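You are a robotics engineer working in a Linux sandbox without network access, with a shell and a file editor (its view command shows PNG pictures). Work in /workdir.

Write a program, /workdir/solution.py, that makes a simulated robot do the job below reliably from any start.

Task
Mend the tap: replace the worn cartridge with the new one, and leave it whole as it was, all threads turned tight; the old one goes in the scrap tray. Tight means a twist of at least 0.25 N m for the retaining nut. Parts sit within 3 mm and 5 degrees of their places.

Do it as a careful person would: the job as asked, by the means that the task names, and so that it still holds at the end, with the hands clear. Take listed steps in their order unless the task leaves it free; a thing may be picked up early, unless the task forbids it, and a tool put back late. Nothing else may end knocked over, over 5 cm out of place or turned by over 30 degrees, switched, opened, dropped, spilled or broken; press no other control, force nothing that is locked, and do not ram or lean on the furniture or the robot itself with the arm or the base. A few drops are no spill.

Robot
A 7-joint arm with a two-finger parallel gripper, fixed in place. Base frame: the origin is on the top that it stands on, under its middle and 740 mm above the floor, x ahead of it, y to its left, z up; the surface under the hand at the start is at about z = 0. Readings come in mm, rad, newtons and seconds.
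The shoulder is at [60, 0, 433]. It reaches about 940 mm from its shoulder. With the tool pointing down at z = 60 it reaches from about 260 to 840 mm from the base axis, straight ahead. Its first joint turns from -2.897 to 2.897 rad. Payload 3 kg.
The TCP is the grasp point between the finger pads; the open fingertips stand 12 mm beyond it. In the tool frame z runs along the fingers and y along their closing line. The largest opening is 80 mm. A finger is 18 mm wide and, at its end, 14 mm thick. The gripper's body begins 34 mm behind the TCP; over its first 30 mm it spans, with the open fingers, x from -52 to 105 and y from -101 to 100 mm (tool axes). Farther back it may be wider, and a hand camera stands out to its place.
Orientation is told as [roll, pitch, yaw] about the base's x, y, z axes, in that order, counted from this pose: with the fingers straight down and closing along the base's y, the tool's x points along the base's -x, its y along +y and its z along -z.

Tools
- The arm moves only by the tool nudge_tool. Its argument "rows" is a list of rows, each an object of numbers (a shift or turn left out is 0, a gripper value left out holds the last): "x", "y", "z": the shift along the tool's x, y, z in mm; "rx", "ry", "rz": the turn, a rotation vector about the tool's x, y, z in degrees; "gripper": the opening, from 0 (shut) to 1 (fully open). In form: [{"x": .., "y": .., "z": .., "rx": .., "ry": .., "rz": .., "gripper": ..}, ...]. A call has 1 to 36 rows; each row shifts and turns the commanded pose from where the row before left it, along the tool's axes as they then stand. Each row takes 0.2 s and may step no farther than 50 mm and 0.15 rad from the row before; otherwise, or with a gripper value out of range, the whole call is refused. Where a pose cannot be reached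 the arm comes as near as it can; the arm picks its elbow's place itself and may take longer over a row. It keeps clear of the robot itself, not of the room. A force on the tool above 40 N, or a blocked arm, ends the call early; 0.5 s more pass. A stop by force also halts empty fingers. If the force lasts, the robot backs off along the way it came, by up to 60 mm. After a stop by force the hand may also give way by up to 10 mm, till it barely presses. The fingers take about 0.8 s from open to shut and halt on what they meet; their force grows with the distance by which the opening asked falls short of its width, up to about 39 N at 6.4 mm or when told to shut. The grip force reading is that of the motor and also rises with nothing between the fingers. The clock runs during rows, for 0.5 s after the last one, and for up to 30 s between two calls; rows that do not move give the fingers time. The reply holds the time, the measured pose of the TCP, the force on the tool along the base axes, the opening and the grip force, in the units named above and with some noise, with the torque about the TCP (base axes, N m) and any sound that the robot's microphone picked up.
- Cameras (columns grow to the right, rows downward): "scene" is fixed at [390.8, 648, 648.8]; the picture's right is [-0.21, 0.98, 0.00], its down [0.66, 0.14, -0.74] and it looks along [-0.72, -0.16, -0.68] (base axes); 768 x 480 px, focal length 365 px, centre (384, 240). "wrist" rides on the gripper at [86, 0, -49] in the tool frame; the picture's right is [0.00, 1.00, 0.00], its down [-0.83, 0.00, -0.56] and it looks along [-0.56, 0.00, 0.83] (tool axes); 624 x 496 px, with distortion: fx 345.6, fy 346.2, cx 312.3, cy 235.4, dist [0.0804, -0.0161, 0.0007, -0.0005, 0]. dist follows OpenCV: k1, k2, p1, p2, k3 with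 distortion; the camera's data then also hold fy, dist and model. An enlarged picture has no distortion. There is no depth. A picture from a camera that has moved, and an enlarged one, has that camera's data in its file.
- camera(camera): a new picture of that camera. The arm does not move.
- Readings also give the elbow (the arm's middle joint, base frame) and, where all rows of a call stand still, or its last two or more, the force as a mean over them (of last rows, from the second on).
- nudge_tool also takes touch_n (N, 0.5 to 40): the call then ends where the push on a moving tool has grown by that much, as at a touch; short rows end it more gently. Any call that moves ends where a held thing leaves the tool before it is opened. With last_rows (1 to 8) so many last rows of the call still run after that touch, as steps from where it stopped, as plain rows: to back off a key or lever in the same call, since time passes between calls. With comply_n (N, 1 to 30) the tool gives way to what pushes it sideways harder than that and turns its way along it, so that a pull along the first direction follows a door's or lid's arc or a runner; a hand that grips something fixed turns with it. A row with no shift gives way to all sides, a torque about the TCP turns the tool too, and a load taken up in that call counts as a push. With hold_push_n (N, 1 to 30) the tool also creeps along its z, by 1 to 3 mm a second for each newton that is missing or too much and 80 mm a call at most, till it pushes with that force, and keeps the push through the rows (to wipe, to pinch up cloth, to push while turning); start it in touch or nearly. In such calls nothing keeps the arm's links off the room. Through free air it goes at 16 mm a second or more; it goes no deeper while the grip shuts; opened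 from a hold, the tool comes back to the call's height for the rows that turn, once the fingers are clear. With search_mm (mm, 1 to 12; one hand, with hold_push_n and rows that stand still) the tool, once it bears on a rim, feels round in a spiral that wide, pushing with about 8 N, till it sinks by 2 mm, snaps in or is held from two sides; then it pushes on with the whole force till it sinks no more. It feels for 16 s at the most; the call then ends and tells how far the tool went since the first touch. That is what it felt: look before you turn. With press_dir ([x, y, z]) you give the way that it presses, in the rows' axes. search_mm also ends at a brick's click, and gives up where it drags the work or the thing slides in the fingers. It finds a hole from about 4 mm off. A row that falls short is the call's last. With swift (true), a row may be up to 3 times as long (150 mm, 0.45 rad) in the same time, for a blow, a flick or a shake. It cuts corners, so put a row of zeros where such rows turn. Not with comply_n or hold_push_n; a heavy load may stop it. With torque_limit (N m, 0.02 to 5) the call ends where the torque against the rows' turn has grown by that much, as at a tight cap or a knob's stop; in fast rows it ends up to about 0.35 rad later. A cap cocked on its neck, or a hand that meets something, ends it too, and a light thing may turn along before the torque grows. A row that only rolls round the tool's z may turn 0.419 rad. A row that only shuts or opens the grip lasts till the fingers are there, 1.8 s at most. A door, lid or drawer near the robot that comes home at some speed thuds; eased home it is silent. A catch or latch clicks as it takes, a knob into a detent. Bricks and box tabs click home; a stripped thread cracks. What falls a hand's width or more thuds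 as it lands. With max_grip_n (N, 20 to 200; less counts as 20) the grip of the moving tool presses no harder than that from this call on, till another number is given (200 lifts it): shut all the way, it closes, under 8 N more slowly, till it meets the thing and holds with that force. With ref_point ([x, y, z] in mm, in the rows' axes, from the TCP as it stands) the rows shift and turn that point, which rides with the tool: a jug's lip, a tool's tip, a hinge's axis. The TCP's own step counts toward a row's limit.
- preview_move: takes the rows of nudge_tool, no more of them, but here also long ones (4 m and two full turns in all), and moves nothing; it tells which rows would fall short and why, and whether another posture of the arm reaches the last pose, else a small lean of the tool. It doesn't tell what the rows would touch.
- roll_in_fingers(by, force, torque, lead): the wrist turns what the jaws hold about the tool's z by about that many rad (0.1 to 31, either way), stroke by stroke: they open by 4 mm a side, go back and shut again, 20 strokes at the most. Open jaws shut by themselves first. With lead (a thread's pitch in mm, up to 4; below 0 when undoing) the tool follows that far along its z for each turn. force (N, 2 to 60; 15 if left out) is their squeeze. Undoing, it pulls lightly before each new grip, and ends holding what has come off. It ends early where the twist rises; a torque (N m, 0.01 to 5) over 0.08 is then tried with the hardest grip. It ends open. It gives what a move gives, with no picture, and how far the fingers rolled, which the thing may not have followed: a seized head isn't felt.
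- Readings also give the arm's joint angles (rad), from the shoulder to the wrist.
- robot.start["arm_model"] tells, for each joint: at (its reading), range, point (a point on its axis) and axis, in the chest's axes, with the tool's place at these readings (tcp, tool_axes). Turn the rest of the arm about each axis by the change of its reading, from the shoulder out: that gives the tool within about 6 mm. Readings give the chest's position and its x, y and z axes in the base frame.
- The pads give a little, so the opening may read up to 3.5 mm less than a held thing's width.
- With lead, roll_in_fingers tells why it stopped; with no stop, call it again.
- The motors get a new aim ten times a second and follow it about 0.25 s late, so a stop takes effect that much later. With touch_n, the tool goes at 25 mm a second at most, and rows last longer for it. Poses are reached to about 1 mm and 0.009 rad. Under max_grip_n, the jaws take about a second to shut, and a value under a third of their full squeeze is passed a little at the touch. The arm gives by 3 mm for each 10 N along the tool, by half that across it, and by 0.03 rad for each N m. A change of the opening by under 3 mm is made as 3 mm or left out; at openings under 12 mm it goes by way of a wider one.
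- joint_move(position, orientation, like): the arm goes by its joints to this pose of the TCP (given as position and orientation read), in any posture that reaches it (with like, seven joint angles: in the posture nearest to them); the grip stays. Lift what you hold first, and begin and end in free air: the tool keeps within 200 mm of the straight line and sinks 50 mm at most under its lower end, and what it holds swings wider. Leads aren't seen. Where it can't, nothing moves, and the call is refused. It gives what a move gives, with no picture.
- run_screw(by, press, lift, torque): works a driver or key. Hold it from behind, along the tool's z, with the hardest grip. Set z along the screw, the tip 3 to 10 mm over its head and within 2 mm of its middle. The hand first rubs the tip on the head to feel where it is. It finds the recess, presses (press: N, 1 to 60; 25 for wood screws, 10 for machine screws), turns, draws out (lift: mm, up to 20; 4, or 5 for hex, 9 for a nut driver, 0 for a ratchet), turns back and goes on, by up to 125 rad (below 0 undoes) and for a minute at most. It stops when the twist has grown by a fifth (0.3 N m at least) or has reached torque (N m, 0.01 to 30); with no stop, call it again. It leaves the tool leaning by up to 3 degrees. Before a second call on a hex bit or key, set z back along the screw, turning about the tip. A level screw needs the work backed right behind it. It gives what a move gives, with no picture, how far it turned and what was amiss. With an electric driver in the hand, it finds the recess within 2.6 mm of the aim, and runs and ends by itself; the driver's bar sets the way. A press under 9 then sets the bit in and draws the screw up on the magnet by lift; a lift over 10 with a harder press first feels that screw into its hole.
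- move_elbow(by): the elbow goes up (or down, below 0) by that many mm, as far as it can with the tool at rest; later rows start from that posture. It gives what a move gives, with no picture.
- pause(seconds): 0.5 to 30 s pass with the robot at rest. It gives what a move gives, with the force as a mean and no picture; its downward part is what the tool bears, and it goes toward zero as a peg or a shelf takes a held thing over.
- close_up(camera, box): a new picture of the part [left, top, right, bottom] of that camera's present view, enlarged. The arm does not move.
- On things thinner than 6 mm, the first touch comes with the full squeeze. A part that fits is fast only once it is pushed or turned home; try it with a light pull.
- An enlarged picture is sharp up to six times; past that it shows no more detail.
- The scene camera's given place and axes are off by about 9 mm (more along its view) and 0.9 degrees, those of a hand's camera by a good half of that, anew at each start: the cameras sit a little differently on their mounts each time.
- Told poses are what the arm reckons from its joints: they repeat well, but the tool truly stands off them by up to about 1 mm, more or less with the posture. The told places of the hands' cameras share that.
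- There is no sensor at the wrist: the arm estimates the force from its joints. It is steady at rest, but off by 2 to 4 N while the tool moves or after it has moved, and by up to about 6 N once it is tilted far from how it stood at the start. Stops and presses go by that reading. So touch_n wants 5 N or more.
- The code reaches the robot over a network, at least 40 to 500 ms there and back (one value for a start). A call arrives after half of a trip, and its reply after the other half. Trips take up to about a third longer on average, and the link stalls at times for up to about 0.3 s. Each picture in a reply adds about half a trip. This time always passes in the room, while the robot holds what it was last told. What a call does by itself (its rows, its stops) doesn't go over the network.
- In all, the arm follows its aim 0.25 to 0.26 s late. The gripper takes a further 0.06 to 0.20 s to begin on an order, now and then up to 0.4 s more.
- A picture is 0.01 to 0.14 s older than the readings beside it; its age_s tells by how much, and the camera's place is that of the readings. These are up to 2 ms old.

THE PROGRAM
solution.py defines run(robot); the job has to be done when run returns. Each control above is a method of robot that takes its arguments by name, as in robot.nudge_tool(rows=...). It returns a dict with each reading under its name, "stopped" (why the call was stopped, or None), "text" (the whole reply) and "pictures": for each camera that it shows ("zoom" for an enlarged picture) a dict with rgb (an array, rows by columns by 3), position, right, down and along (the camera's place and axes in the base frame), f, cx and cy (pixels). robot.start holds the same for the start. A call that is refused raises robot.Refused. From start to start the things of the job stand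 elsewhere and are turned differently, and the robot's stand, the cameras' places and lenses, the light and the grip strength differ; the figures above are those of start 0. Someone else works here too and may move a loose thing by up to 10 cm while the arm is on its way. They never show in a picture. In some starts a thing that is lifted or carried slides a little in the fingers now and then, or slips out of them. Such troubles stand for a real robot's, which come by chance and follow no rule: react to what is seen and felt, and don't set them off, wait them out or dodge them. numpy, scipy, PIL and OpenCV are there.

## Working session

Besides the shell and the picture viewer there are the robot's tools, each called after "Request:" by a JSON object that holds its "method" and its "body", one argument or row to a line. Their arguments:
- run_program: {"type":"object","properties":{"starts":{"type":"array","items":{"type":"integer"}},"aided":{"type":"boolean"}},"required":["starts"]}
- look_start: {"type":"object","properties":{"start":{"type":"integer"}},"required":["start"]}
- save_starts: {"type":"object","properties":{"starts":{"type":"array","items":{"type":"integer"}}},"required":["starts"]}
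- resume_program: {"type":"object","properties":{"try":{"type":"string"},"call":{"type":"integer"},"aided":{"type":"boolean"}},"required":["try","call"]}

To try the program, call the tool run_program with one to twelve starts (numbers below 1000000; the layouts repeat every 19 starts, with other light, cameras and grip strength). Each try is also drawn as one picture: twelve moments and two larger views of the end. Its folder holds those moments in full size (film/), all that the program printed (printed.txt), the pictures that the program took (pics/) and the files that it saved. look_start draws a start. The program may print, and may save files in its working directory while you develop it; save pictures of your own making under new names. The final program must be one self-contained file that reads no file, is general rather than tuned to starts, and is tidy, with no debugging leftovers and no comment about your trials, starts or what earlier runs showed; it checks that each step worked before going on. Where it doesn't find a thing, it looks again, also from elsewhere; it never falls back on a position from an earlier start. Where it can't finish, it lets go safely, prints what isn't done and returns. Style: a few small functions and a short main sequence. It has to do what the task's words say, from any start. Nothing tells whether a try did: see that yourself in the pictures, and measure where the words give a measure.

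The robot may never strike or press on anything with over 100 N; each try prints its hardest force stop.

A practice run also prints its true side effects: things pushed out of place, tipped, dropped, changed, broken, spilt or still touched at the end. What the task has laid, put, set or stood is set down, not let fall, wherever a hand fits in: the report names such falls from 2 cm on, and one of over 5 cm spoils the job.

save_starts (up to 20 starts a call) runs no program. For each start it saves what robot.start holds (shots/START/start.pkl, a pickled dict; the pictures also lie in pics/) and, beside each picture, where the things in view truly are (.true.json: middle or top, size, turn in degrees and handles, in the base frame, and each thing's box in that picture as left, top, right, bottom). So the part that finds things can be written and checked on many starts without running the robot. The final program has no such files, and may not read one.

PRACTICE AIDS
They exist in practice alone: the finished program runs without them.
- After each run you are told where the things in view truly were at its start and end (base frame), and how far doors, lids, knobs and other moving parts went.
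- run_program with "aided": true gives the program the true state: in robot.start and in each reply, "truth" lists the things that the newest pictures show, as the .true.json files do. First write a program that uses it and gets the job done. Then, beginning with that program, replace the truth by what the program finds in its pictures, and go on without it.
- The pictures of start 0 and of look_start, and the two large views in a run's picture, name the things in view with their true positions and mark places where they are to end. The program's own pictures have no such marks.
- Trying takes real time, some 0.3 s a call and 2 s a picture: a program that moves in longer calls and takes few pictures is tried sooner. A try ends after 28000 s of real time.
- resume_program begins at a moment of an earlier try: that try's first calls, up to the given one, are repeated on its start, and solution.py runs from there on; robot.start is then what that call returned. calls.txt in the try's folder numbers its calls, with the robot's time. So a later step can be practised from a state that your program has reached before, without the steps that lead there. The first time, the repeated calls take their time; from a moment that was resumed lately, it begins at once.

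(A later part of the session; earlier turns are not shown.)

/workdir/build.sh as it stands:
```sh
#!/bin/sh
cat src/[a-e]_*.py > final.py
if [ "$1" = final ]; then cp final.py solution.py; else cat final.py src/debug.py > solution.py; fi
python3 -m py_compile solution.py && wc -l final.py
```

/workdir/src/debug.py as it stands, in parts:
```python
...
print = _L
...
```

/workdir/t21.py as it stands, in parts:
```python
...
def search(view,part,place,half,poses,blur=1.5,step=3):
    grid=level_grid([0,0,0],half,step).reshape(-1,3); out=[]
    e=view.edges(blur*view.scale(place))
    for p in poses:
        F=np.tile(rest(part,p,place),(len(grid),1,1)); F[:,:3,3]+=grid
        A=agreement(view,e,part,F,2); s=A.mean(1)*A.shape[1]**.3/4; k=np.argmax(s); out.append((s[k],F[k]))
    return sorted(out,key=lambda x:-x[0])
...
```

```bash
cd /workdir && for s in 104 114; do echo == $s; awk '/> do\(retaining nut\)/{n++} n==2' runs/039_start$s/log.txt | awk '/> do\(limiter/{exit} {print}' | grep "torque_limit\|| nut\|touch_n" | sed 's/  */ /g; s/the commanded pose.*//; s/| [^n][a-z]* \[[^|]*//g' | cut -c1-170; done
```

```text
== 104
 454.9 #257 nudge_1 {'touch_n': 10} [564. 388.6 29.4 101.2 0. -0.2] F [1.2, -1.3, 0.7] Tz 0.07 gap 65.5 q3 0.1 e-32 
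 455.8 #258 nudge_1 {'touch_n': 10} [564.1 388.7 26.4 101.2 0. -0.2] F [0.6, -1.9, 1.2] Tz 0.01 gap 65.5 q3 0.1 e-33 
 461.1 #262 pic | nut [564.0, 389.0, 194.0] y132 t0 z180.0
 464.7 #264 pic | nut [370.0, 210.0, 194.0] y-161 t0 z180.0
 468.8 #266 nudge_2 {'touch_n': 8} [369.9 209.7 160.6 169. -0.1 0.1] F [0.3, -0.7, 0.1] Tz 0.03 gap 48.6 q3 0.4 e-34 
 468.8 #267 pic | nut [370.0, 210.0, 148.0] y-160 t0 z134.0
 470.6 #268 nudge_2 {'touch_n': 8} [370. 209.9 155.6 169. -0.1 0.1] F [0.2, -1.0, 1.6] Tz 0.08 gap 48.6 q3 0.4 e-37 
 471.8 #269 nudge_2 {'touch_n': 8} [370. 209.6 151.4 169. -0.2 -0.4] F [1.0, -0.6, 1.9] Tz 0.1 gap 48.6 q3 0.3 e-36 
 474.6 #270 nudge_13 {'touch_n': 7} [369.8 209.3 140.8 168.9 -0.2 -0.4] F [2.2, -1.4, 1.2] Tz -0.02 gap 48.5 q3 0.3 e-38 stopped in row 10: the force on the tool changed 
 482.0 #275 nudge_9 {'torque_limit': 0.4} [371.2 209.1 141.3 -11.2 0.2 0.1] F [0.3, -0.6, 0.4] Tz -0.05 gap 48.5 q3 -0.2 e34 
 491.4 #280 nudge_9 {'torque_limit': 0.4} [371.1 209.1 140.1 -11.5 -0.1 -0.1] F [4.7, -1.0, 1.1] Tz -0.18 gap 48.5 q3 -0.2 e36 
 500.7 #285 nudge_9 {'torque_limit': 0.4} [371.2 209.2 139.3 -11.7 0.1 -0.1] F [5.6, 0.0, 0.4] Tz 0.01 gap 48.5 q3 -0.2 e36 
 510.4 #290 nudge_9 {'torque_limit': 0.4} [371.1 209.2 138.5 -11.4 -0.1 0.1] F [6.0, 0.6, 0.7] Tz -0.08 gap 48.5 q3 -0.2 e37 
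 519.6 #295 nudge_9 {'torque_limit': 0.4} [371.8 208.9 137.7 -11.5 0.1 -0.2] F [4.3, -1.4, 0.5] Tz -0.33 gap 48.5 q3 -0.2 e37 
 529.2 #300 nudge_9 {'torque_limit': 0.4} [371.4 209.2 137.8 -11.6 0.1 -0.2] F [7.0, -1.8, 0.4] Tz 0.14 gap 48.3 q3 -0.2 e37 
 539.0 #305 nudge_9 {'torque_limit': 0.4} [371.4 208.9 136.8 -11.6 -0. -0.1] F [6.4, 0.5, 0.5] Tz -0.05 gap 48.3 q3 -0.2 e37 
 556.4 #310 nudge_36 {'torque_limit': 0.4} [371.6 208.9 135.2 -11. 0. 0. ] F [6.6, -0.4, 0.7] Tz 0.05 gap 48.5 q3 -0.2 e37 
 565.3 #315 nudge_36 {'torque_limit': 0.4} [369.6 209.8 136.1 154.6 0. 0. ] F [0.8, -1.8, 1.2] Tz -0.26 gap 48.3 q3 0.2 e-38 stopped in row 4: the torque grew by the amou
 571.7 #320 nudge_36 {'torque_limit': 0.4} [371.2 209. 134.8 165.7 -0. -0.1] F [2.0, -1.6, 1.0] Tz -0.2 gap 49.0 q3 0.3 e-43 stopped in row 3: the torque grew by the amou
 577.4 #325 pic | nut [371.0, 209.0, 122.0] y-177 t0 z108.0
== 114
 418.6 #229 nudge_1 {'touch_n': 10} [128.3 601.1 30.2 123.6 0.1 -0.1] F [1.3, 0.8, -1.5] Tz 0.11 gap 65.5 q3 0.1 e-18 
 419.6 #230 nudge_1 {'touch_n': 10} [129.1 601.2 27.1 123.6 0. 0. ] F [0.9, 1.5, -1.6] Tz 0.1 gap 65.5 q3 0.1 e-18 
 424.8 #234 pic | nut [129.0, 601.0, 194.0] y176 t0 z180.0
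 429.1 #236 pic | nut [116.0, 360.0, 194.0] y-91 t0 z180.0
 433.3 #238 nudge_2 {'touch_n': 8} [114.9 359.8 161.7 216.6 0.3 -0.3] F [0.1, -1.5, -0.2] Tz 0.22 gap 48.8 q3 0.3 e-26 
 433.3 #239 pic | nut [115.0, 360.0, 148.0] y-91 t0 z134.0
 435.5 #240 nudge_3 {'touch_n': 8} [114.4 360. 156.4 216.6 0.3 -0.3] F [0.5, -1.8, -0.1] Tz 0.05 gap 48.8 q3 0.3 e-29 
 436.8 #241 nudge_2 {'touch_n': 8} [114.4 360.2 152. 216.5 -0.2 0.2] F [0.7, -2.2, -0.7] Tz 0.19 gap 48.8 q3 0.3 e-31 
 439.7 #242 nudge_13 {'touch_n': 7} [113.7 359.4 141.7 216.6 -0.2 0.2] F [1.5, -1.9, 1.4] Tz 0.12 gap 48.7 q3 0.2 e-34 stopped in row 11: the force on the tool changed by
 448.1 #247 nudge_9 {'torque_limit': 0.4} [113.9 359.7 141.1 36.4 0. 0. ] F [0.3, -2.8, -0.7] Tz 0.13 gap 48.5 q3 -0.2 e37 
 457.6 #252 nudge_9 {'torque_limit': 0.4} [114.2 359.9 140.8 36.2 0.1 -0.1] F [-0.5, 0.4, -0.8] Tz 0.09 gap 48.4 q3 -0.3 e38 
 468.2 #257 nudge_9 {'torque_limit': 0.4} [114.1 359.7 139.8 36.3 -0.1 -0.1] F [0.5, 1.9, -3.7] Tz 0.19 gap 48.4 q3 -0.3 e41 
 478.6 #262 nudge_9 {'torque_limit': 0.4} [114.8 360.3 138.3 36.1 0.2 -0. ] F [4.3, -1.0, -1.8] Tz 0.2 gap 48.5 q3 -0.3 e43 
 487.9 #267 nudge_9 {'torque_limit': 0.4} [114.3 359.9 138.2 36.3 0.2 -0. ] F [-0.3, 0.8, 0.8] Tz 0.17 gap 48.4 q3 -0.3 e41 
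 497.8 #272 nudge_9 {'torque_limit': 0.4} [114.3 360.2 137.3 36.3 0.1 0.1] F [0.5, 1.1, -0.3] Tz -0.04 gap 48.5 q3 -0.3 e42 
 507.1 #277 nudge_9 {'torque_limit': 0.4} [114.6 360.2 136.3 35.7 0.2 -0.2] F [0.2, 3.6, 0.9] Tz -0.07 gap 48.4 q3 -0.2 e41 
 522.0 #282 nudge_36 {'torque_limit': 0.4} [114.3 359.7 136.6 36.4 -0.1 0.2] F [-0.2, 0.5, 0.7] Tz 0.0 gap 48.4 q3 -0.2 e42 
 531.0 #287 nudge_36 {'torque_limit': 0.4} [113.6 359.9 135.2 195.9 -0. 0.1] F [-0.6, 0.1, 0.5] Tz -0.35 gap 48.5 q3 0.1 e-25 stopped in row 5: the torque grew by the amo
 545.7 #292 nudge_36 {'torque_limit': 0.4} [114.3 359.9 136.1 76.1 0.2 -0.1] F [-0.8, 0.0, -0.8] Tz 0.05 gap 48.8 q3 -0.1 e22 stopped in row 30: the torque grew by the am
 553.3 #297 nudge_36 {'torque_limit': 0.4} [114.5 360.3 136. 215.4 0.2 -0. ] F [3.0, -2.3, -1.6] Tz 0.0 gap 48.5 q3 0.2 e-37 stopped in row 2: the torque grew by the amou
 559.2 #302 pic | nut [114.0, 360.0, 122.0] y-111 t0 z108.0
```

```bash
cd /workdir && cat > solution.py <<'EOF'
import numpy as np
def run(robot):
    def nut():
        r = robot.close_up(camera="wrist", box=[200, 200, 420, 380])
        return [t["yaw"] for t in r["truth"] if "nut" in t["name"]]
    def step(a):
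        r = robot.nudge_tool(rows=[{"rz": a}, {"x": 0}, {"x": 0}, {"x": 0}])
        return round(float(np.degrees(r["orientation"][2])), 1), r["torque"][2]
    gap = robot.start["finger_gap"]
    robot.nudge_tool(rows=[{"gripper": (gap + 12) / 80}, {"x": 0}])
    print("nut", nut())
    robot.nudge_tool(rows=[{"rz": -8}, {"rz": -8}])
    print("free", [step(2)[1] for _ in range(8)])
    r = robot.nudge_tool(rows=[{"gripper": 0}, {"x": 0}, {"x": 0}]); print("shut", r["torque"][2], r["gripper_force"], nut())
    print(*[(*step(1.5), *nut()) for _ in range(18)])
EOF
```

```text
(no output)
```

Request:
{"method": "resume_program", "body": {
  "try": "039_start104",
  "call": 320,
  "aided": true
}}

```text
start 104: the program ran to its end; ended at 625 s after 49 calls; force stops 0; side effects: tap nut is still touched; picture: runs/041_start104/film.png
truly, at the start (base frame, mm): new cartridge middle [689.0, 513.0, 37.0], turned 20.0 degrees; cover dome middle [371.0, 209.0, 126.0], turned 45.0 degrees; mixer lever middle [392.0, 188.0, 167.0], turned 45.0 degrees; scrap tray top [440.0, 451.0, 4.0], turned -107.0 degrees; scrap tray middle [440.0, 451.0, 14.0], turned -107.0 degrees; tap leaflet middle [131.0, 475.0, 133.0], turned 45.0 degrees
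truly, at the end (base frame, mm): new cartridge middle [371.0, 209.0, 129.0], turned 42.0 degrees; limiter ring middle [534.0, 225.0, 5.0], turned -34.0 degrees; retaining nut middle [371.0, 209.0, 122.0], turned 179.0 degrees; cover dome middle [308.0, 360.0, 22.0], turned -34.0 degrees; mixer lever middle [550.0, 316.0, 15.0], turned 92.0 degrees; worn cartridge middle [439.0, 451.0, 41.0], turned -34.0 degrees; scrap tray middle [440.0, 451.0, 14.0], turned -107.0 degrees; tap leaflet middle [131.0, 475.0, 133.0], turned 45.0 degrees
nut [-177.0]
free [-0.03, -0.08, -0.14, -0.08, -0.07, -0.01, 0.03, 0.01]
shut 0.0 41.4 [-177.0]
(165.5, 0.55, -177.0) (164.1, 0.53, -178.0) (162.5, 0.43, -178.0) (161.0, 0.15, -178.0) (159.4, 0.19, -178.0) (157.4, 0.05, -178.0) (156.1, 0.16, -179.0) (154.6, 0.05, -179.0) (153.1, 0.06, -179.0) (151.1, -0.1, -179.0) (149.6, -0.11, -179.0) (148.5, 0.1, -179.0) (147.5, 0.31, -179.0) (146.3, 0.57, -179.0) (144.6, 0.46, 180.0) (143.5, 0.62, 179.0) (141.7, 0.67, 179.0) (140.1, 0.63, 179.0)
```

Request:
{"method": "resume_program", "body": {
  "try": "039_start114",
  "call": 297,
  "aided": true
}}

```text
start 114: the program ran to its end; ended at 610 s after 49 calls; force stops 0; side effects: tap nut is still touched; picture: runs/042_start114/film.png
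truly, at the start (base frame, mm): new cartridge middle [-4.0, 545.0, 37.0], turned 126.0 degrees; cover dome middle [114.0, 360.0, 126.0], turned 90.0 degrees; mixer lever middle [144.0, 360.0, 167.0], turned 90.0 degrees; scrap tray top [80.0, 736.0, 4.0], turned -31.0 degrees; tap leaflet middle [-213.0, 575.0, 133.0], turned 105.0 degrees
truly, at the end (base frame, mm): new cartridge middle [115.0, 360.0, 129.0], turned 89.0 degrees; limiter ring middle [-4.0, 389.0, 5.0], turned 99.0 degrees; retaining nut middle [114.0, 360.0, 122.0], turned -113.0 degrees; cover dome middle [225.0, 499.0, 22.0], turned 100.0 degrees; mixer lever middle [166.0, 545.0, 15.0], turned 135.0 degrees; worn cartridge middle [76.0, 726.0, 41.0], turned 23.0 degrees; tap leaflet middle [-213.0, 575.0, 133.0], turned 105.0 degrees; scrap tray middle [80.0, 736.0, 14.0], turned -31.0 degrees
nut [-111.0]
free [0.16, 0.11, 0.17, 0.09, 0.17, 0.16, 0.07, 0.22]
shut 0.26 31.3 [-111.0]
(-145.1, 0.79, -111.0) (-146.4, 0.77, -111.0) (-147.7, 0.66, -112.0) (-149.5, 0.55, -112.0) (-151.1, 0.76, -112.0) (-152.6, 0.55, -112.0) (-154.2, 0.41, -112.0) (-156.0, 0.4, -112.0) (-157.2, 0.48, -113.0) (-159.0, 0.28, -113.0) (-160.3, 0.33, -113.0) (-162.1, 0.2, -113.0) (-163.7, 0.14, -113.0) (-165.5, 0.11, -113.0) (-166.7, 0.21, -113.0) (-168.2, 0.34, -113.0) (-169.1, 0.68, -113.0) (-170.3, 0.61, -113.0)
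```

```bash
cd /workdir && ./build.sh >/dev/null; cat > t45.py <<'EOF'
import glob,re
for f in sorted(glob.glob('runs/0[23]*/log.txt')):
    out=[];cur=None
    for l in open(f):
        if '> screw_on' in l: cur=[];out.append(cur)
        if 'torque_limit' in l and cur is not None:
            m=re.search(r'stopped in row (\d+): (.{10})',l); cur.append((m.group(1)+m.group(2)[4]) if m else '.')
    if out: print(f[5:-8],' | '.join(''.join(x if x=='.' else ' '+x for x in c) for c in out))
EOF
python3 t45.py
```

```text
024_start19 ....... | ....... | ....... | ....... | ....... | .......
025_start20 ........ 3t 3t 3t 3t 3t 2t 3t 3t | ........ 5t 2t 2t 2t 2t 2t 2t
025_start23 ........ 3t 2t 3t 3t 2t 3t 2t 3t | ........ 5t 2t 2t 2t 2t 2t 2t 2t | ........ 4t 2t 2t 2t 2t 2t 2t 2t | ........ 4t 2t 2t 2t
025_start25 ........ 3t 3t 3t 3t 3t 3t 3t 4t | ........ 4t 6t 2t 2t 2t 2t 2t 2t | ........ 3t 3t 3t 6t 2t 2t 2t 2t | ........ 4t 6t 2t 2t 2t 2t 2t 2t | ........ 4t 2t 2t 2t 6t 2t 2t 2t | ........ 4t 2t 3t 2t 2t 4t 2t 5t
025_start27 ........ 4t 5t 2t 2t 6t 6t 2t 2t | ........ 4t 2t 5t 2t 2t 2t. 2t | ........ 4t 16f 2t 2t 2t 20t 2t 2t | ........ 4t 5t 2t 2t 2t 2t 2t 2t | ........ 4t 2t 5t 6t 2t 2t 2t 2t
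025_start29 ........ 4t 6t 2t 2t 2t 3t 3t 3t | ........ 4t 3t 3t 2t 3t 2t 2t 2t | ........ 4t 3t 3t 3t 3t 3t 3t 3t | ........ 5t 2t 2t 2t 2t 2t 2t 2t | ........ 4t 2t 2t 5t 2t 2t 2t 2t | ........ 5t 2t 2t 2t 2t 2t 5t 2t
025_start31 ........ 4t 2t 2t 2t 2t 2t 2t 3t | ........ 4t 2t 2t 2t 2t 2t 2t 2t | ........ 4t 5t 2t 2t 2t 2t 2t 2t | ........ 4t 2t 2t 2t 2t 2t 2t 2t | ......... 5t 2t 2t 2t 2t 2t 2t | ........ 4t 2t 2t 2t 2t 2t 2t 2t
025_start32 ........ 4t 3t 3t 2t 3t 3t 3t 3t | ........ 4t 2t 2t 2t 2t 2t 2t 2t | ........ 5t 2t 2t 2t 2t 2t 2t 2t | ........ 5t 2t 2t 2t 2t 2t 2t 2t | . 3t...... 30t 2t 3t 2t 4t 2t 2t 2t | ....... 23t 14t 6t 2t 2t 2t 2t 2t 2t
025_start34 ........ 6t 35t 3t
028_start38 ........ 3t 3t
030_start41 ........ 3t 20t 2t
030_start47 ........ 5t 2t
030_start51 ........ 4t 4t
030_start54 .... 8t... 18t 2t
030_start56 ........ 4t 2t
030_start58 ........ 4t 2t
030_start59 ........ 5t 3t
030_start62 ........ 3t 3t
030_start64 ........ 3t 3t
030_start68 ........ 5t 2t
030_start72 ........ 4t 2t
030_start73 ........ 4t 2t
031_start64 ........ 4t 2t
031_start72 ........ 4t 3t
031_start73 ........ 7t 3t
031_start75 ........ 4t 3t
031_start79 ........ 7t 4t
031_start80 ........ 4t 2t
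031_start82 ........ 3t 2t
031_start84 ........ 4t 3t
031_start86 ........ 4t 5t
031_start88 ........ 3t 3t
031_start90 ........ 4t 2t
031_start93 ........ 4t 3t
036_start6 ........ 4t 2t
037_start14 ........ 4t 3t
037_start2 ........ 4t 3t
039_start104 ........ 4t 3t
039_start105 ........ 7t 3t
039_start112 ........ 6t 3t
039_start114 ........ 5t 30t 2t
```

```bash
cd /workdir && for s in 104 105 112 114; do for p in ring new.cartridge; do grep -o "| ring \[[^]]*\] y-*[0-9]* t[0-9]* z[0-9.]*" runs/039_start$s/log.txt | sed -n '1p;$p' | tr '\n' ' '; break; done; echo; done; grep -n "fit((pic[0-9]*), \(limiter ring\|cover dome\|dome\)" runs/039_start104/log.txt | cut -c1-110 | sed -n '1p;5p;9p;17p;18p;25p;26p'; cat show.py
```

```text
| ring [371.0, 209.0, 140.0] y45 t0 z136.0 | ring [371.0, 210.0, 140.0] y45 t0 z136.0 
| ring [209.0, -300.0, 140.0] y-45 t0 z136.0 | ring [208.0, -300.0, 140.0] y-45 t0 z136.0 
| ring [214.0, 360.0, 140.0] y90 t0 z136.0 | ring [214.0, 360.0, 140.0] y79 t0 z136.0 
| ring [114.0, 360.0, 140.0] y90 t0 z136.0 | ring [114.0, 360.0, 140.0] y89 t0 z136.0 
113:  95.9     < fit((pic61), dome, M[371.53 210.57 179.06 -45.23  -0.02  -0.02]) = (2.80, M[371.63 210.71 179
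148: 126.9     < fit((pic80), limiter ring, M[370.59 209.68 179.48 -45.22  -0.01  -0.02]) = (3.30, M[370.59 20
571: 591.1    < fit((pic334), limiter ring, M[ 534.72  225.68    0.   -124.19    0.      0.  ]) = (4.31, M[ 53
627: 642.2     < fit((pic367), dome, M[ 308.44  360.68  179.18 -123.87    0.06    0.12]) = (2.68, M[ 309.1   3
628: 642.2     < fit((pic367), dome, M[ 308.44  360.68  179.18 -123.87    0.06    0.12]) = (2.68, M[ 309.1   3
import sys,pickle,cv2,numpy as np
# show.py cols width run:n run:n ...
cols,w=int(sys.argv[1]),int(sys.argv[2]); ims=[]; run=None
for a in sys.argv[3:]:
    if ':' in a: run,a=a.split(':')
    P=pickle.load(open(f'/workdir/runs/{run}/p{a}.pkl','rb'))
    im=cv2.cvtColor(cv2.imdecode(P['rgb'],1),cv2.COLOR_RGB2BGR)
    im=cv2.resize(im,(w,int(w*.8)),interpolation=cv2.INTER_AREA); cv2.putText(im,f'{run[4:]}:{a}',(4,14),0,.5,(0,255,255),1); ims.append(im)
while len(ims)%cols: ims.append(ims[0]*0)
cv2.imwrite('/workdir/tmp/a.png',np.vstack([np.hstack(ims[i:i+cols]) for i in range(0,len(ims),cols)]))
```

```bash
cd /workdir && python3 show.py 3 520 039_start104:80 334 367 61 && grep -o "^ *[0-9.]* \|| ring \[[^]]*\] y-*[0-9]* t[0-9]*\|> do(.*\|measure(limiter.*" runs/039_start112/log.txt | awk '/^ *[0-9.]+ *$/{if($1!="")t=$1;next}{print t,$0}' | grep "ring" | cut -c1-110; ls runs/039_start104/ | grep pkl | wc -l
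```

```text
59.8 | ring [214.0, 360.0, 140.0] y90 t0
162.9 > do(limiter ring)
175.2 | ring [214.0, 360.0, 184.0] y90 t0
175.2 measure(limiter ring) = True M[   0.39   -0.04  -13.92 -112.25    0.26   -0.08]
180.0 | ring [266.0, 601.0, 183.0] y98 t0
180.0 | ring [266.0, 601.0, 184.0] y98 t0
180.0 measure(limiter ring) = True M[   0.45    0.01  -13.96 -112.24    0.32   -0.33]
286.9 | ring [265.0, 601.0, 5.0] y98 t0
540.8 > do(limiter ring)
553.9 | ring [264.0, 600.0, 184.0] y98 t0
553.9 measure(limiter ring) = True M[  0.41  -0.04 -12.67 -99.92  -0.02  -0.69]
556.5 | ring [214.0, 360.0, 184.0] y79 t1
556.5 measure(limiter ring) = True M[  0.36  -0.1  -12.95 -99.92  -0.04  -0.5 ]
559.0 | ring [213.0, 361.0, 161.0] y79 t0
559.0 measure(limiter ring) = True M[  0.35  -0.09 -12.94 -99.92   0.01  -0.42]
569.4 | ring [214.0, 360.0, 140.0] y79 t0
75
```

View /workdir/tmp/a.png

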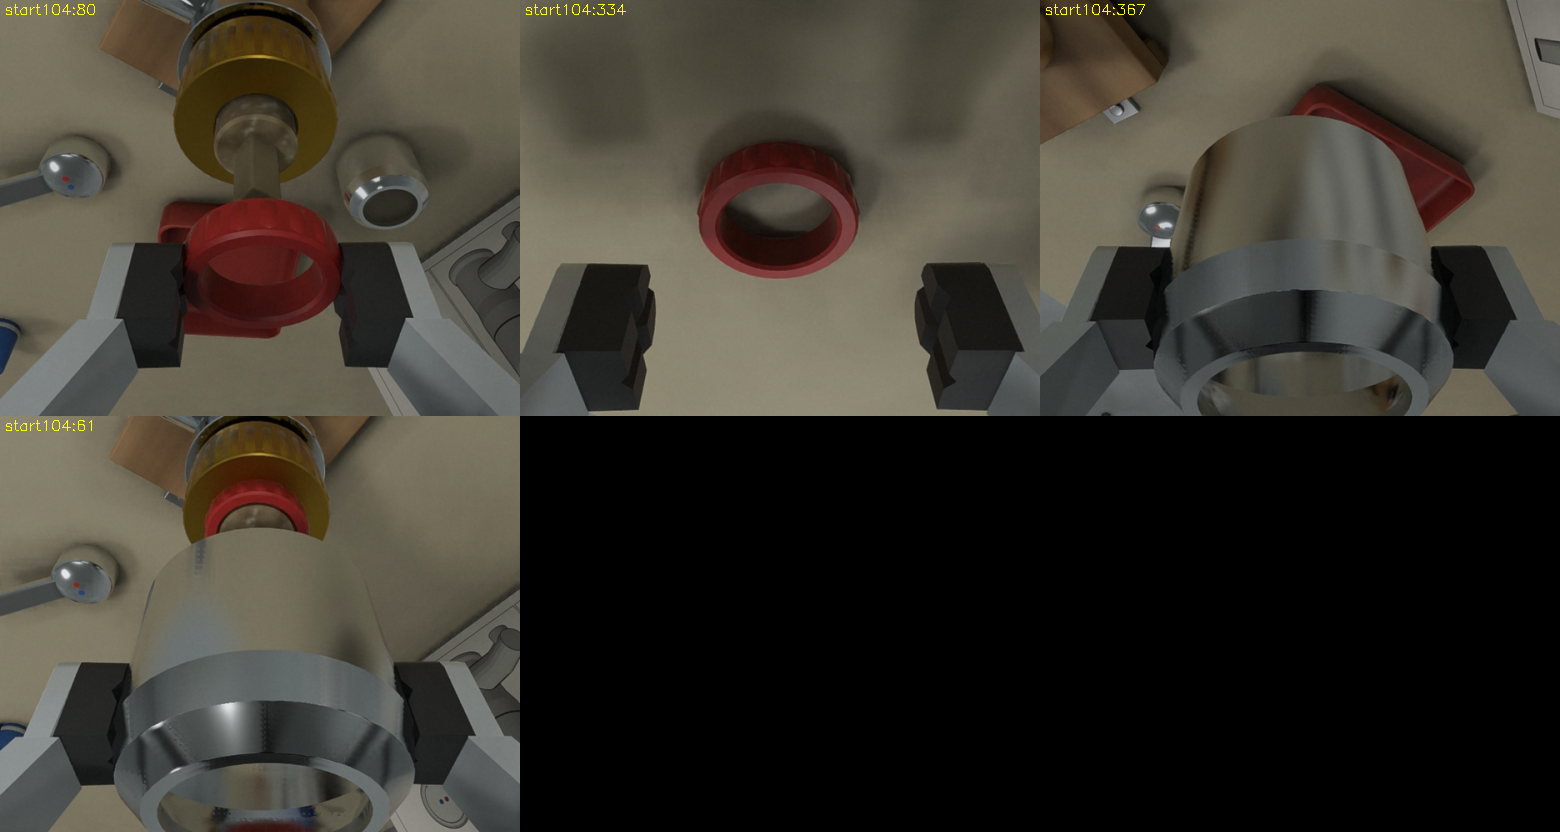

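```bash
cd /workdir && ./lg 039_start112 172 196 175 | grep -v "preview"; ./lg 039_start112 540 557 175 | grep -v "preview"
```

```text
 172.5 #114 nudge_2 [213.6 359.5 151.3 112.1 0. -0.1] F [2.5, 2.0, 0.2] Tz 0.29 gap 31.4 q3 0.0 e-5 
 174.3 #115 nudge_6 [213.5 360.2 165. 112.1 0. -0.1] F [0.8, -0.5, -1.3] Tz 0.15 gap 31.4 q3 0.1 e-4 
 175.2 #116 nudge_2 [213.5 359.4 195.1 112.1 0. -0.1] F [1.6, -1.3, -1.3] Tz -0.08 gap 31.4 q3 0.1 e-2 
 175.2 > set_down(ring, arr, 3)
 175.2 #117 pic | ring [214.0, 360.0, 184.0] y90 t0 z179.0 | dome [71.0, 376.0, 22.0] y-157 t0 z0.0
 175.2 < fit((pic117), ring, M[212.97 359.35 179.67 -0.14 0. -0.11]) = (3.75, M[213.15 359.01 179.76 -0.14 0. 0.11])
 175.2 < fit((pic117), ring, M[212.97 359.35 179.67 -0.14 0. -0.11]) = (3.75, M[213.15 359.01 179.76 -0.14 -0. 0.12])
 175.2 < measure(ring) = True M[ 0.39 -0.04 -13.92 -112.25 0.26 -0.08]
 175.2 < choose_spot(ring, arr) = ([265. 600. 0.], _)
 180.0 #121 nudge_8 [266.3 600.6 194.1 119.7 -0.4 -0.1] F [0.6, 0.1, -1.9] Tz 0.08 gap 31.4 q3 0.1 e-14 
 180.0 #122 pic | ring [266.0, 601.0, 183.0] y98 t0 z179.0
 180.0 < glance() = False [123.97 505.88 0. 75.96 -0. 0. ]
 180.0 #123 pic | ring [266.0, 601.0, 184.0] y98 t0 z179.0
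 180.0 < fit((pic123), ring, M[265.7 600.06 179.36 7.5 -0.3 0.14]) = (4.73, M[265.68 600. 179.38 7.5 -0.11 0.32])
 180.0 < fit((pic123), ring, M[265.7 600.06 179.36 7.5 -0.3 0.14]) = (4.73, M[265.68 600. 179.38 7.5 -0.11 0.32])
 180.0 < measure(ring) = True M[ 0.45 0.01 -13.96 -112.24 0.32 -0.33]
 182.2 #124 nudge_4 [266.2 600. 95.8 119.7 -0.3 -0. ] F [3.1, -0.5, -1.6] Tz 0.19 gap 31.4 q3 0.1 e-17 
 185.7 #125 nudge_3 {'touch_n': 8} [265.5 600.4 24.8 119.7 0.1 -0.2] F [2.1, 0.9, 0.5] Tz 0.18 gap 31.4 q3 0.1 e-15 
 188.6 #126 nudge_16 {'touch_n': 5} [265.9 601.1 15.4 120.1 0.2 0.1] F [0.5, 0.3, 0.7] Tz 0.24 gap 31.4 q3 0.1 e-16 STOP 12: touch
 188.6 < settled(ring, M[265.14 600.83 0.19 7.85 0.33 0.56]) = M[265.14 600.83 0. 7.85 0. 0. ]
 188.6 > let_go()
 189.8 #127 nudge_2 [265.4 600.4 15.5 120.1 0.2 0.1] F [0.2, 1.0, 0.3] Tz 0.19 gap 47.6 q3 0.1 e-16 
 189.8 > draw_back()
 191.3 #128 nudge_5 [265.4 600.7 75.4 120.1 0.3 0. ] F [0.9, -0.4, -2.3] Tz 0.27 gap 47.6 q3 0.1 e-19 
 193.3 #129 nudge_7 [265.2 600.2 235.6 120.1 0.2 0.1] F [0.8, 0.6, -0.8] Tz 0.12 gap 47.6 q3 0.2 e-20 
 193.3 > do(nut)
 193.3 > take_off(nut)
 193.3 > hover(nut, M[213.47 359.34 108. -0.12 0. 0. ], [213.47 359.34 133.5 21.87 -0. 0. ])
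 194.5 #130 nudge_2 [265.3 600.5 235.9 120.1 0.2 0.1] F [0.7, 0.5, -0.1] Tz 0.14 gap 65.5 q3 0.2 e-20 
 540.8 #328 nudge_16 [213.4 359.5 235.8 51.8 -0.1 -0.1] F [0.3, -0.7, -1.2] Tz 0.07 gap 64.4 q3 0.2 e4 
 540.8 #329 pic
 540.8 < fit((pic327, pic329), nut, M[213.47 359.34 108. -0.12 0. 0. ]) = (2.72, M[213.52 359.36 108.11 -0.12 0. 0. ])
 540.8 > do(ring)
 540.8 > pick_up(ring)
 540.8 < choose_grip(ring) = [265.14 600.83 13.3 107.85 0. 0. ]
 540.8 > hover(ring, M[265.14 600.83 0. 7.85 0. 0. ], [265.14 600.83 13.3 107.85 0. 0. ])
 542.8 #331 nudge_2 [213.3 359.5 235.7 52. -0.1 -0.1] F [0.2, -0.6, -1.1] Tz 0.07 gap 48.4 q3 0.2 e4 
 545.0 #332 nudge_8 [265.4 601.5 235.6 108.1 -0.1 -0. ] F [1.0, 0.3, -0.2] Tz 0.03 gap 48.4 q3 0.2 e-28 
 546.9 #333 nudge_7 [265.5 602.5 35.7 107.8 0. 0. ] F [1.4, -0.6, -0.9] Tz 0.11 gap 48.4 q3 0.1 e-29 
 546.9 #334 pic
 546.9 < fit((pic334), ring, M[265.14 600.83 0. 7.85 0. 0. ]) = (3.94, M[264.37 599.1 0. 7.85 0. 0. ])
 546.9 > grasp(ring, M[264.37 599.1 0. 7.85 0. 0. ], [264.37 599.1 13.3 107.85 0. 0. ])
 548.5 #335 nudge_1 {'touch_n': 10} [264.3 598.8 16.9 107.8 -0.1 0.1] F [1.2, 0.3, 0.9] Tz 0.09 gap 48.4 q3 0.1 e-29 
 549.3 #336 nudge_1 {'touch_n': 10} [264.7 599.6 14.6 107.8 -0.1 0.1] F [0.2, 0.3, 1.1] Tz 0.13 gap 48.4 q3 0.1 e-28 
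 550.7 #337 nudge_2 [264.7 599.7 14.7 107.8 -0.1 0.1] F [0.2, 0.4, 1.4] Tz 0.14 gap 31.4 q3 0.1 e-28 
 550.7 > draw_back()
 552.3 #338 nudge_5 [264.6 599.7 74.6 107.8 -0.1 0.1] F [1.3, -0.9, -0.4] Tz 0.03 gap 31.4 q3 0.1 e-30 
 553.9 #339 nudge_5 [264.6 599.2 193.8 107.8 -0.1 0.1] F [0.9, 0.3, -3.1] Tz -0.02 gap 31.4 q3 0.2 e-31 
 553.9 > insert(ring)
 553.9 #340 pic | ring [264.0, 600.0, 184.0] y98 t0 z179.0
 553.9 < fit((pic340), ring, M[264.03 598.9 179.24 7.88 0.01 -0.08]) = (5.02, M[263.86 599.57 179.6 7.88 0.52 0.19])
 553.9 < fit((pic340), ring, M[264.03 598.9 179.24 7.88 0.01 -0.08]) = (5.01, M[263.86 599.58 179.6 7.88 0.52 0.19])
 553.9 < measure(ring) = True M[ 0.41 -0.04 -12.67 -99.92 -0.02 -0.69]
 556.5 #341 nudge_8 [214.1 359. 194.2 99.9 -0.9 -0.2] F [1.7, 0.3, -0.8] Tz -0.06 gap 31.4 q3 0.3 e-8 
 556.5 #342 pic | ring [214.0, 360.0, 184.0] y79 t1 z179.0
 556.5 < fit((pic342), ring, M[213.65 358.81 180.3 -0. -0.26 -0.09]) = (4.33, M[213.62 359.34 179.68 -0. -0.44 -0.14])
 556.5 < fit((pic342), ring, M[213.65 358.81 180.3 -0. -0.26 -0.09]) = (4.33, M[213.62 359.35 179.67 -0. -0.44 -0.14])
 556.5 < measure(ring) = True M[ 0.36 -0.1 -12.95 -99.92 -0.04 -0.5 ]
```

```bash
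cd /workdir && ./build.sh
```

```text
1338 final.py
```

Request:
{"method": "run_program", "body": {
  "starts": [116,117,118,119,120,121,122,200,201,202,203,204],
  "aided": true
}}

```text
start 116: the program ran to its end; ended at 807 s after 455 calls; force stops 1, the hardest at 40 N; side effects: none; picture: runs/043_start116/film.png
truly, at the start (base frame, mm): new cartridge middle [668.0, -182.0, 37.0], turned -41.0 degrees; cover dome middle [360.0, -264.0, 126.0], turned 0.0 degrees; mixer lever middle [360.0, -294.0, 167.0], turned 0.0 degrees; scrap tray top [529.0, -261.0, 4.0], turned -114.0 degrees; tap leaflet middle [471.0, 104.0, 133.0], turned 2.0 degrees; scrap tray middle [529.0, -261.0, 14.0], turned -114.0 degrees
truly, at the end (base frame, mm): cover dome middle [360.0, -264.0, 126.0], turned 1.0 degrees; mixer lever middle [360.0, -294.0, 167.0], turned 0.0 degrees; worn cartridge middle [530.0, -264.0, 41.0], turned -33.0 degrees; scrap tray top [529.0, -261.0, 4.0], turned -113.0 degrees; scrap tray middle [529.0, -261.0, 14.0], turned -113.0 degrees; tap leaflet middle [471.0, 104.0, 133.0], turned 2.0 degrees
586 Trying again, as the dome has been moved.
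680 Trying again, as the dome does not lie right in the fingers.
returned

start 117: the program ran to its end; ended at 1013 s after 554 calls; force stops 0; side effects: none; picture: runs/043_start117/film.png
truly, at the start (base frame, mm): new cartridge middle [280.0, 224.0, 37.0], turned -50.0 degrees; cover dome middle [443.0, 462.0, 126.0], turned -135.0 degrees; mixer lever middle [421.0, 484.0, 167.0], turned -135.0 degrees; scrap tray top [436.0, 302.0, 4.0], turned -154.0 degrees
truly, at the end (base frame, mm): cover dome middle [443.0, 462.0, 126.0], turned -143.0 degrees; mixer lever middle [421.0, 484.0, 167.0], turned -135.0 degrees; worn cartridge middle [435.0, 305.0, 41.0], turned -128.0 degrees; scrap tray top [437.0, 302.0, 4.0], turned -153.0 degrees; scrap tray middle [437.0, 302.0, 14.0], turned -153.0 degrees
104 Trying again, as a part slipped out of the fingers.
440 Trying again, as a part slipped out of the fingers.
488 Trying again, as a part slipped out of the fingers.
588 Trying again, as the new cartridge does not lie right in the fingers.
703 Trying again, as a part slipped out of the fingers.
returned

start 118: the program ran to its end; ended at 668 s after 396 calls; force stops 0; side effects: none; picture: runs/043_start118/film.png
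truly, at the start (base frame, mm): new cartridge middle [685.0, -54.0, 37.0], turned 170.0 degrees; cover dome middle [410.0, -164.0, 126.0], turned 0.0 degrees; mixer lever middle [410.0, -194.0, 167.0], turned 0.0 degrees; scrap tray top [535.0, -66.0, 4.0], turned 123.0 degrees; tap leaflet middle [520.0, 184.0, 133.0], turned 4.0 degrees
truly, at the end (base frame, mm): cover dome middle [410.0, -164.0, 126.0], turned 0.0 degrees; mixer lever middle [410.0, -194.0, 167.0], turned 0.0 degrees; worn cartridge middle [536.0, -68.0, 41.0], turned -4.0 degrees; scrap tray top [535.0, -66.0, 4.0], turned 123.0 degrees; scrap tray middle [535.0, -66.0, 14.0], turned 123.0 degrees; tap leaflet middle [520.0, 184.0, 133.0], turned 4.0 degrees
returned

start 119: the program ran to its end; ended at 862 s after 518 calls; force stops 0; side effects: none; picture: runs/043_start119/film.png
truly, at the start (base frame, mm): new cartridge middle [663.0, -261.0, 37.0], turned -60.0 degrees; cover dome middle [410.0, -214.0, 126.0], turned 0.0 degrees; mixer lever middle [410.0, -244.0, 167.0], turned 0.0 degrees; scrap tray top [604.0, -131.0, 4.0], turned -18.0 degrees
truly, at the end (base frame, mm): cover dome middle [410.0, -214.0, 126.0], turned 0.0 degrees; mixer lever middle [410.0, -244.0, 167.0], turned 0.0 degrees; worn cartridge middle [606.0, -131.0, 41.0], turned 122.0 degrees; scrap tray top [604.0, -131.0, 4.0], turned -18.0 degrees; scrap tray middle [604.0, -131.0, 14.0], turned -18.0 degrees; tap leaflet middle [540.0, 125.0, 133.0], turned -4.0 degrees
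255 Trying again, as a part slipped out of the fingers.
316 Trying again, as there is no room for the worn cartridge.
470 Trying again, as a part slipped out of the fingers.
555 Trying again, as the retaining nut does not lie right in the fingers.
returned

start 120: the program ran to its end; ended at 839 s after 434 calls; force stops 1, the hardest at 40 N; side effects: none; picture: runs/043_start120/film.png
truly, at the start (base frame, mm): new cartridge middle [347.0, 372.0, 37.0], turned 140.0 degrees; cover dome middle [335.0, 174.0, 126.0], turned 45.0 degrees; mixer lever middle [356.0, 153.0, 167.0], turned 45.0 degrees; scrap tray top [469.0, 302.0, 4.0], turned -158.0 degrees; scrap tray middle [469.0, 302.0, 14.0], turned -158.0 degrees
truly, at the end (base frame, mm): cover dome middle [335.0, 174.0, 126.0], turned 45.0 degrees; mixer lever middle [357.0, 153.0, 167.0], turned 47.0 degrees; worn cartridge middle [471.0, 301.0, 41.0], turned 73.0 degrees; scrap tray top [469.0, 302.0, 4.0], turned -158.0 degrees; scrap tray middle [469.0, 302.0, 14.0], turned -158.0 degrees; tap leaflet middle [167.0, 477.0, 133.0], turned 52.0 degrees
150 Trying again, as a part slipped out of the fingers.
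returned

start 121: the program ran to its end; ended at 707 s after 401 calls; force stops 0; side effects: none; picture: runs/043_start121/film.png
truly, at the start (base frame, mm): new cartridge middle [288.0, 201.0, 37.0], turned -16.0 degrees; cover dome middle [370.0, 139.0, 126.0], turned 45.0 degrees; mixer lever middle [392.0, 117.0, 167.0], turned 45.0 degrees; scrap tray top [450.0, 287.0, 4.0], turned -35.0 degrees; tap leaflet middle [339.0, 488.0, 133.0], turned 46.0 degrees; scrap tray middle [450.0, 287.0, 14.0], turned -35.0 degrees
truly, at the end (base frame, mm): cover dome middle [370.0, 139.0, 126.0], turned 45.0 degrees; mixer lever middle [392.0, 118.0, 167.0], turned 45.0 degrees; worn cartridge middle [450.0, 287.0, 41.0], turned 22.0 degrees; scrap tray top [450.0, 287.0, 4.0], turned -35.0 degrees; scrap tray middle [450.0, 287.0, 14.0], turned -35.0 degrees; tap leaflet middle [339.0, 488.0, 133.0], turned 46.0 degrees
returned

start 122: the program ran to its end; ended at 691 s after 408 calls; force stops 0; side effects: none; picture: runs/043_start122/film.png
truly, at the start (base frame, mm): new cartridge middle [535.0, -346.0, 37.0], turned -114.0 degrees; cover dome middle [410.0, -264.0, 126.0], turned 0.0 degrees; mixer lever middle [410.0, -294.0, 167.0], turned 0.0 degrees; scrap tray top [534.0, -151.0, 4.0], turned 121.0 degrees; tap leaflet middle [481.0, 86.0, 133.0], turned -2.0 degrees; scrap tray middle [534.0, -151.0, 14.0], turned 121.0 degrees
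truly, at the end (base frame, mm): cover dome middle [410.0, -264.0, 126.0], turned -101.0 degrees; mixer lever middle [410.0, -294.0, 167.0], turned 0.0 degrees; worn cartridge middle [534.0, -152.0, 41.0], turned 22.0 degrees; scrap tray top [534.0, -151.0, 4.0], turned 121.0 degrees; scrap tray middle [534.0, -151.0, 14.0], turned 121.0 degrees; tap leaflet middle [481.0, 86.0, 133.0], turned -2.0 degrees
559 Trying again, as a part slipped out of the fingers.
returned

start 200: the program ran to its end; ended at 761 s after 473 calls; force stops 1, the hardest at 40 N; side effects: none; picture: runs/043_start200/film.png
truly, at the start (base frame, mm): new cartridge middle [293.0, -473.0, 37.0], turned 16.0 degrees; cover dome middle [209.0, -300.0, 126.0], turned -45.0 degrees; mixer lever middle [188.0, -321.0, 167.0], turned -45.0 degrees; scrap tray top [475.0, -407.0, 4.0], turned -129.0 degrees; tap leaflet middle [474.0, -109.0, 133.0], turned -50.0 degrees
truly, at the end (base frame, mm): cover dome middle [209.0, -300.0, 126.0], turned -45.0 degrees; mixer lever middle [188.0, -321.0, 167.0], turned -45.0 degrees; worn cartridge middle [476.0, -408.0, 41.0], turned -72.0 degrees; scrap tray top [475.0, -407.0, 4.0], turned -129.0 degrees; tap leaflet middle [474.0, -109.0, 133.0], turned -50.0 degrees; scrap tray middle [475.0, -407.0, 14.0], turned -129.0 degrees
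266 Trying again, as a part slipped out of the fingers.
323 Trying again, as a part slipped out of the fingers.
returned

start 201: the program ran to its end; ended at 715 s after 393 calls; force stops 1, the hardest at 40 N; side effects: none; picture: runs/043_start201/film.png
truly, at the start (base frame, mm): new cartridge middle [556.0, 563.0, 37.0], turned -137.0 degrees; cover dome middle [335.0, 245.0, 126.0], turned 45.0 degrees; mixer lever middle [356.0, 224.0, 167.0], turned 45.0 degrees; scrap tray top [457.0, 439.0, 4.0], turned 57.0 degrees; tap leaflet middle [175.0, 545.0, 133.0], turned 46.0 degrees
truly, at the end (base frame, mm): cover dome middle [335.0, 245.0, 126.0], turned 46.0 degrees; mixer lever middle [356.0, 224.0, 167.0], turned 45.0 degrees; worn cartridge middle [458.0, 441.0, 41.0], turned 94.0 degrees; scrap tray top [457.0, 439.0, 4.0], turned 57.0 degrees; scrap tray middle [457.0, 439.0, 14.0], turned 57.0 degrees; tap leaflet middle [175.0, 545.0, 133.0], turned 46.0 degrees
returned

start 202: the program ran to its end; ended at 759 s after 384 calls; force stops 1, the hardest at 40 N; side effects: none; picture: runs/043_start202/film.png
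truly, at the start (base frame, mm): new cartridge middle [659.0, 259.0, 37.0], turned -52.0 degrees; cover dome middle [406.0, 103.0, 126.0], turned 45.0 degrees; mixer lever middle [427.0, 82.0, 167.0], turned 45.0 degrees; scrap tray top [409.0, 283.0, 4.0], turned 11.0 degrees; tap leaflet middle [305.0, 522.0, 133.0], turned 45.0 degrees; scrap tray middle [409.0, 283.0, 14.0], turned 11.0 degrees
truly, at the end (base frame, mm): cover dome middle [406.0, 103.0, 126.0], turned 45.0 degrees; mixer lever middle [427.0, 82.0, 167.0], turned 44.0 degrees; worn cartridge middle [410.0, 283.0, 41.0], turned 73.0 degrees; scrap tray top [409.0, 283.0, 4.0], turned 11.0 degrees; scrap tray middle [409.0, 283.0, 14.0], turned 11.0 degrees
returned

start 203: the program ran to its end; ended at 739 s after 461 calls; force stops 0; side effects: none; picture: runs/043_start203/film.png
truly, at the start (base frame, mm): new cartridge middle [592.0, 601.0, 37.0], turned -127.0 degrees; cover dome middle [335.0, 245.0, 126.0], turned 45.0 degrees; mixer lever middle [356.0, 224.0, 167.0], turned 45.0 degrees; scrap tray top [526.0, 399.0, 4.0], turned -99.0 degrees; tap leaflet middle [206.0, 518.0, 133.0], turned 45.0 degrees
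truly, at the end (base frame, mm): cover dome middle [335.0, 245.0, 126.0], turned 50.0 degrees; mixer lever middle [356.0, 223.0, 167.0], turned 44.0 degrees; worn cartridge middle [524.0, 398.0, 41.0], turned -42.0 degrees; scrap tray top [526.0, 399.0, 4.0], turned -99.0 degrees; tap leaflet middle [206.0, 518.0, 133.0], turned 45.0 degrees; scrap tray middle [526.0, 399.0, 14.0], turned -99.0 degrees
317 Trying again, as the new cartridge does not lie right in the fingers.
526 Trying again, as the limiter ring has been moved.
returned

start 204: the program ran to its end; ended at 761 s after 437 calls; force stops 2, the hardest at 40 N; side effects: none; picture: runs/043_start204/film.png
truly, at the start (base frame, mm): new cartridge middle [377.0, 404.0, 37.0], turned -35.0 degrees; cover dome middle [370.0, 139.0, 126.0], turned 45.0 degrees; mixer lever middle [392.0, 117.0, 167.0], turned 45.0 degrees; scrap tray top [539.0, 234.0, 4.0], turned -68.0 degrees; scrap tray middle [539.0, 234.0, 14.0], turned -68.0 degrees
truly, at the end (base frame, mm): cover dome middle [370.0, 139.0, 126.0], turned 45.0 degrees; mixer lever middle [392.0, 118.0, 167.0], turned 45.0 degrees; worn cartridge middle [540.0, 234.0, 41.0], turned -9.0 degrees; scrap tray top [539.0, 234.0, 4.0], turned -68.0 degrees; scrap tray middle [539.0, 234.0, 14.0], turned -68.0 degrees; tap leaflet middle [216.0, 466.0, 133.0], turned 45.0 degrees
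584 Trying again, as the dome has been moved.
returned
```

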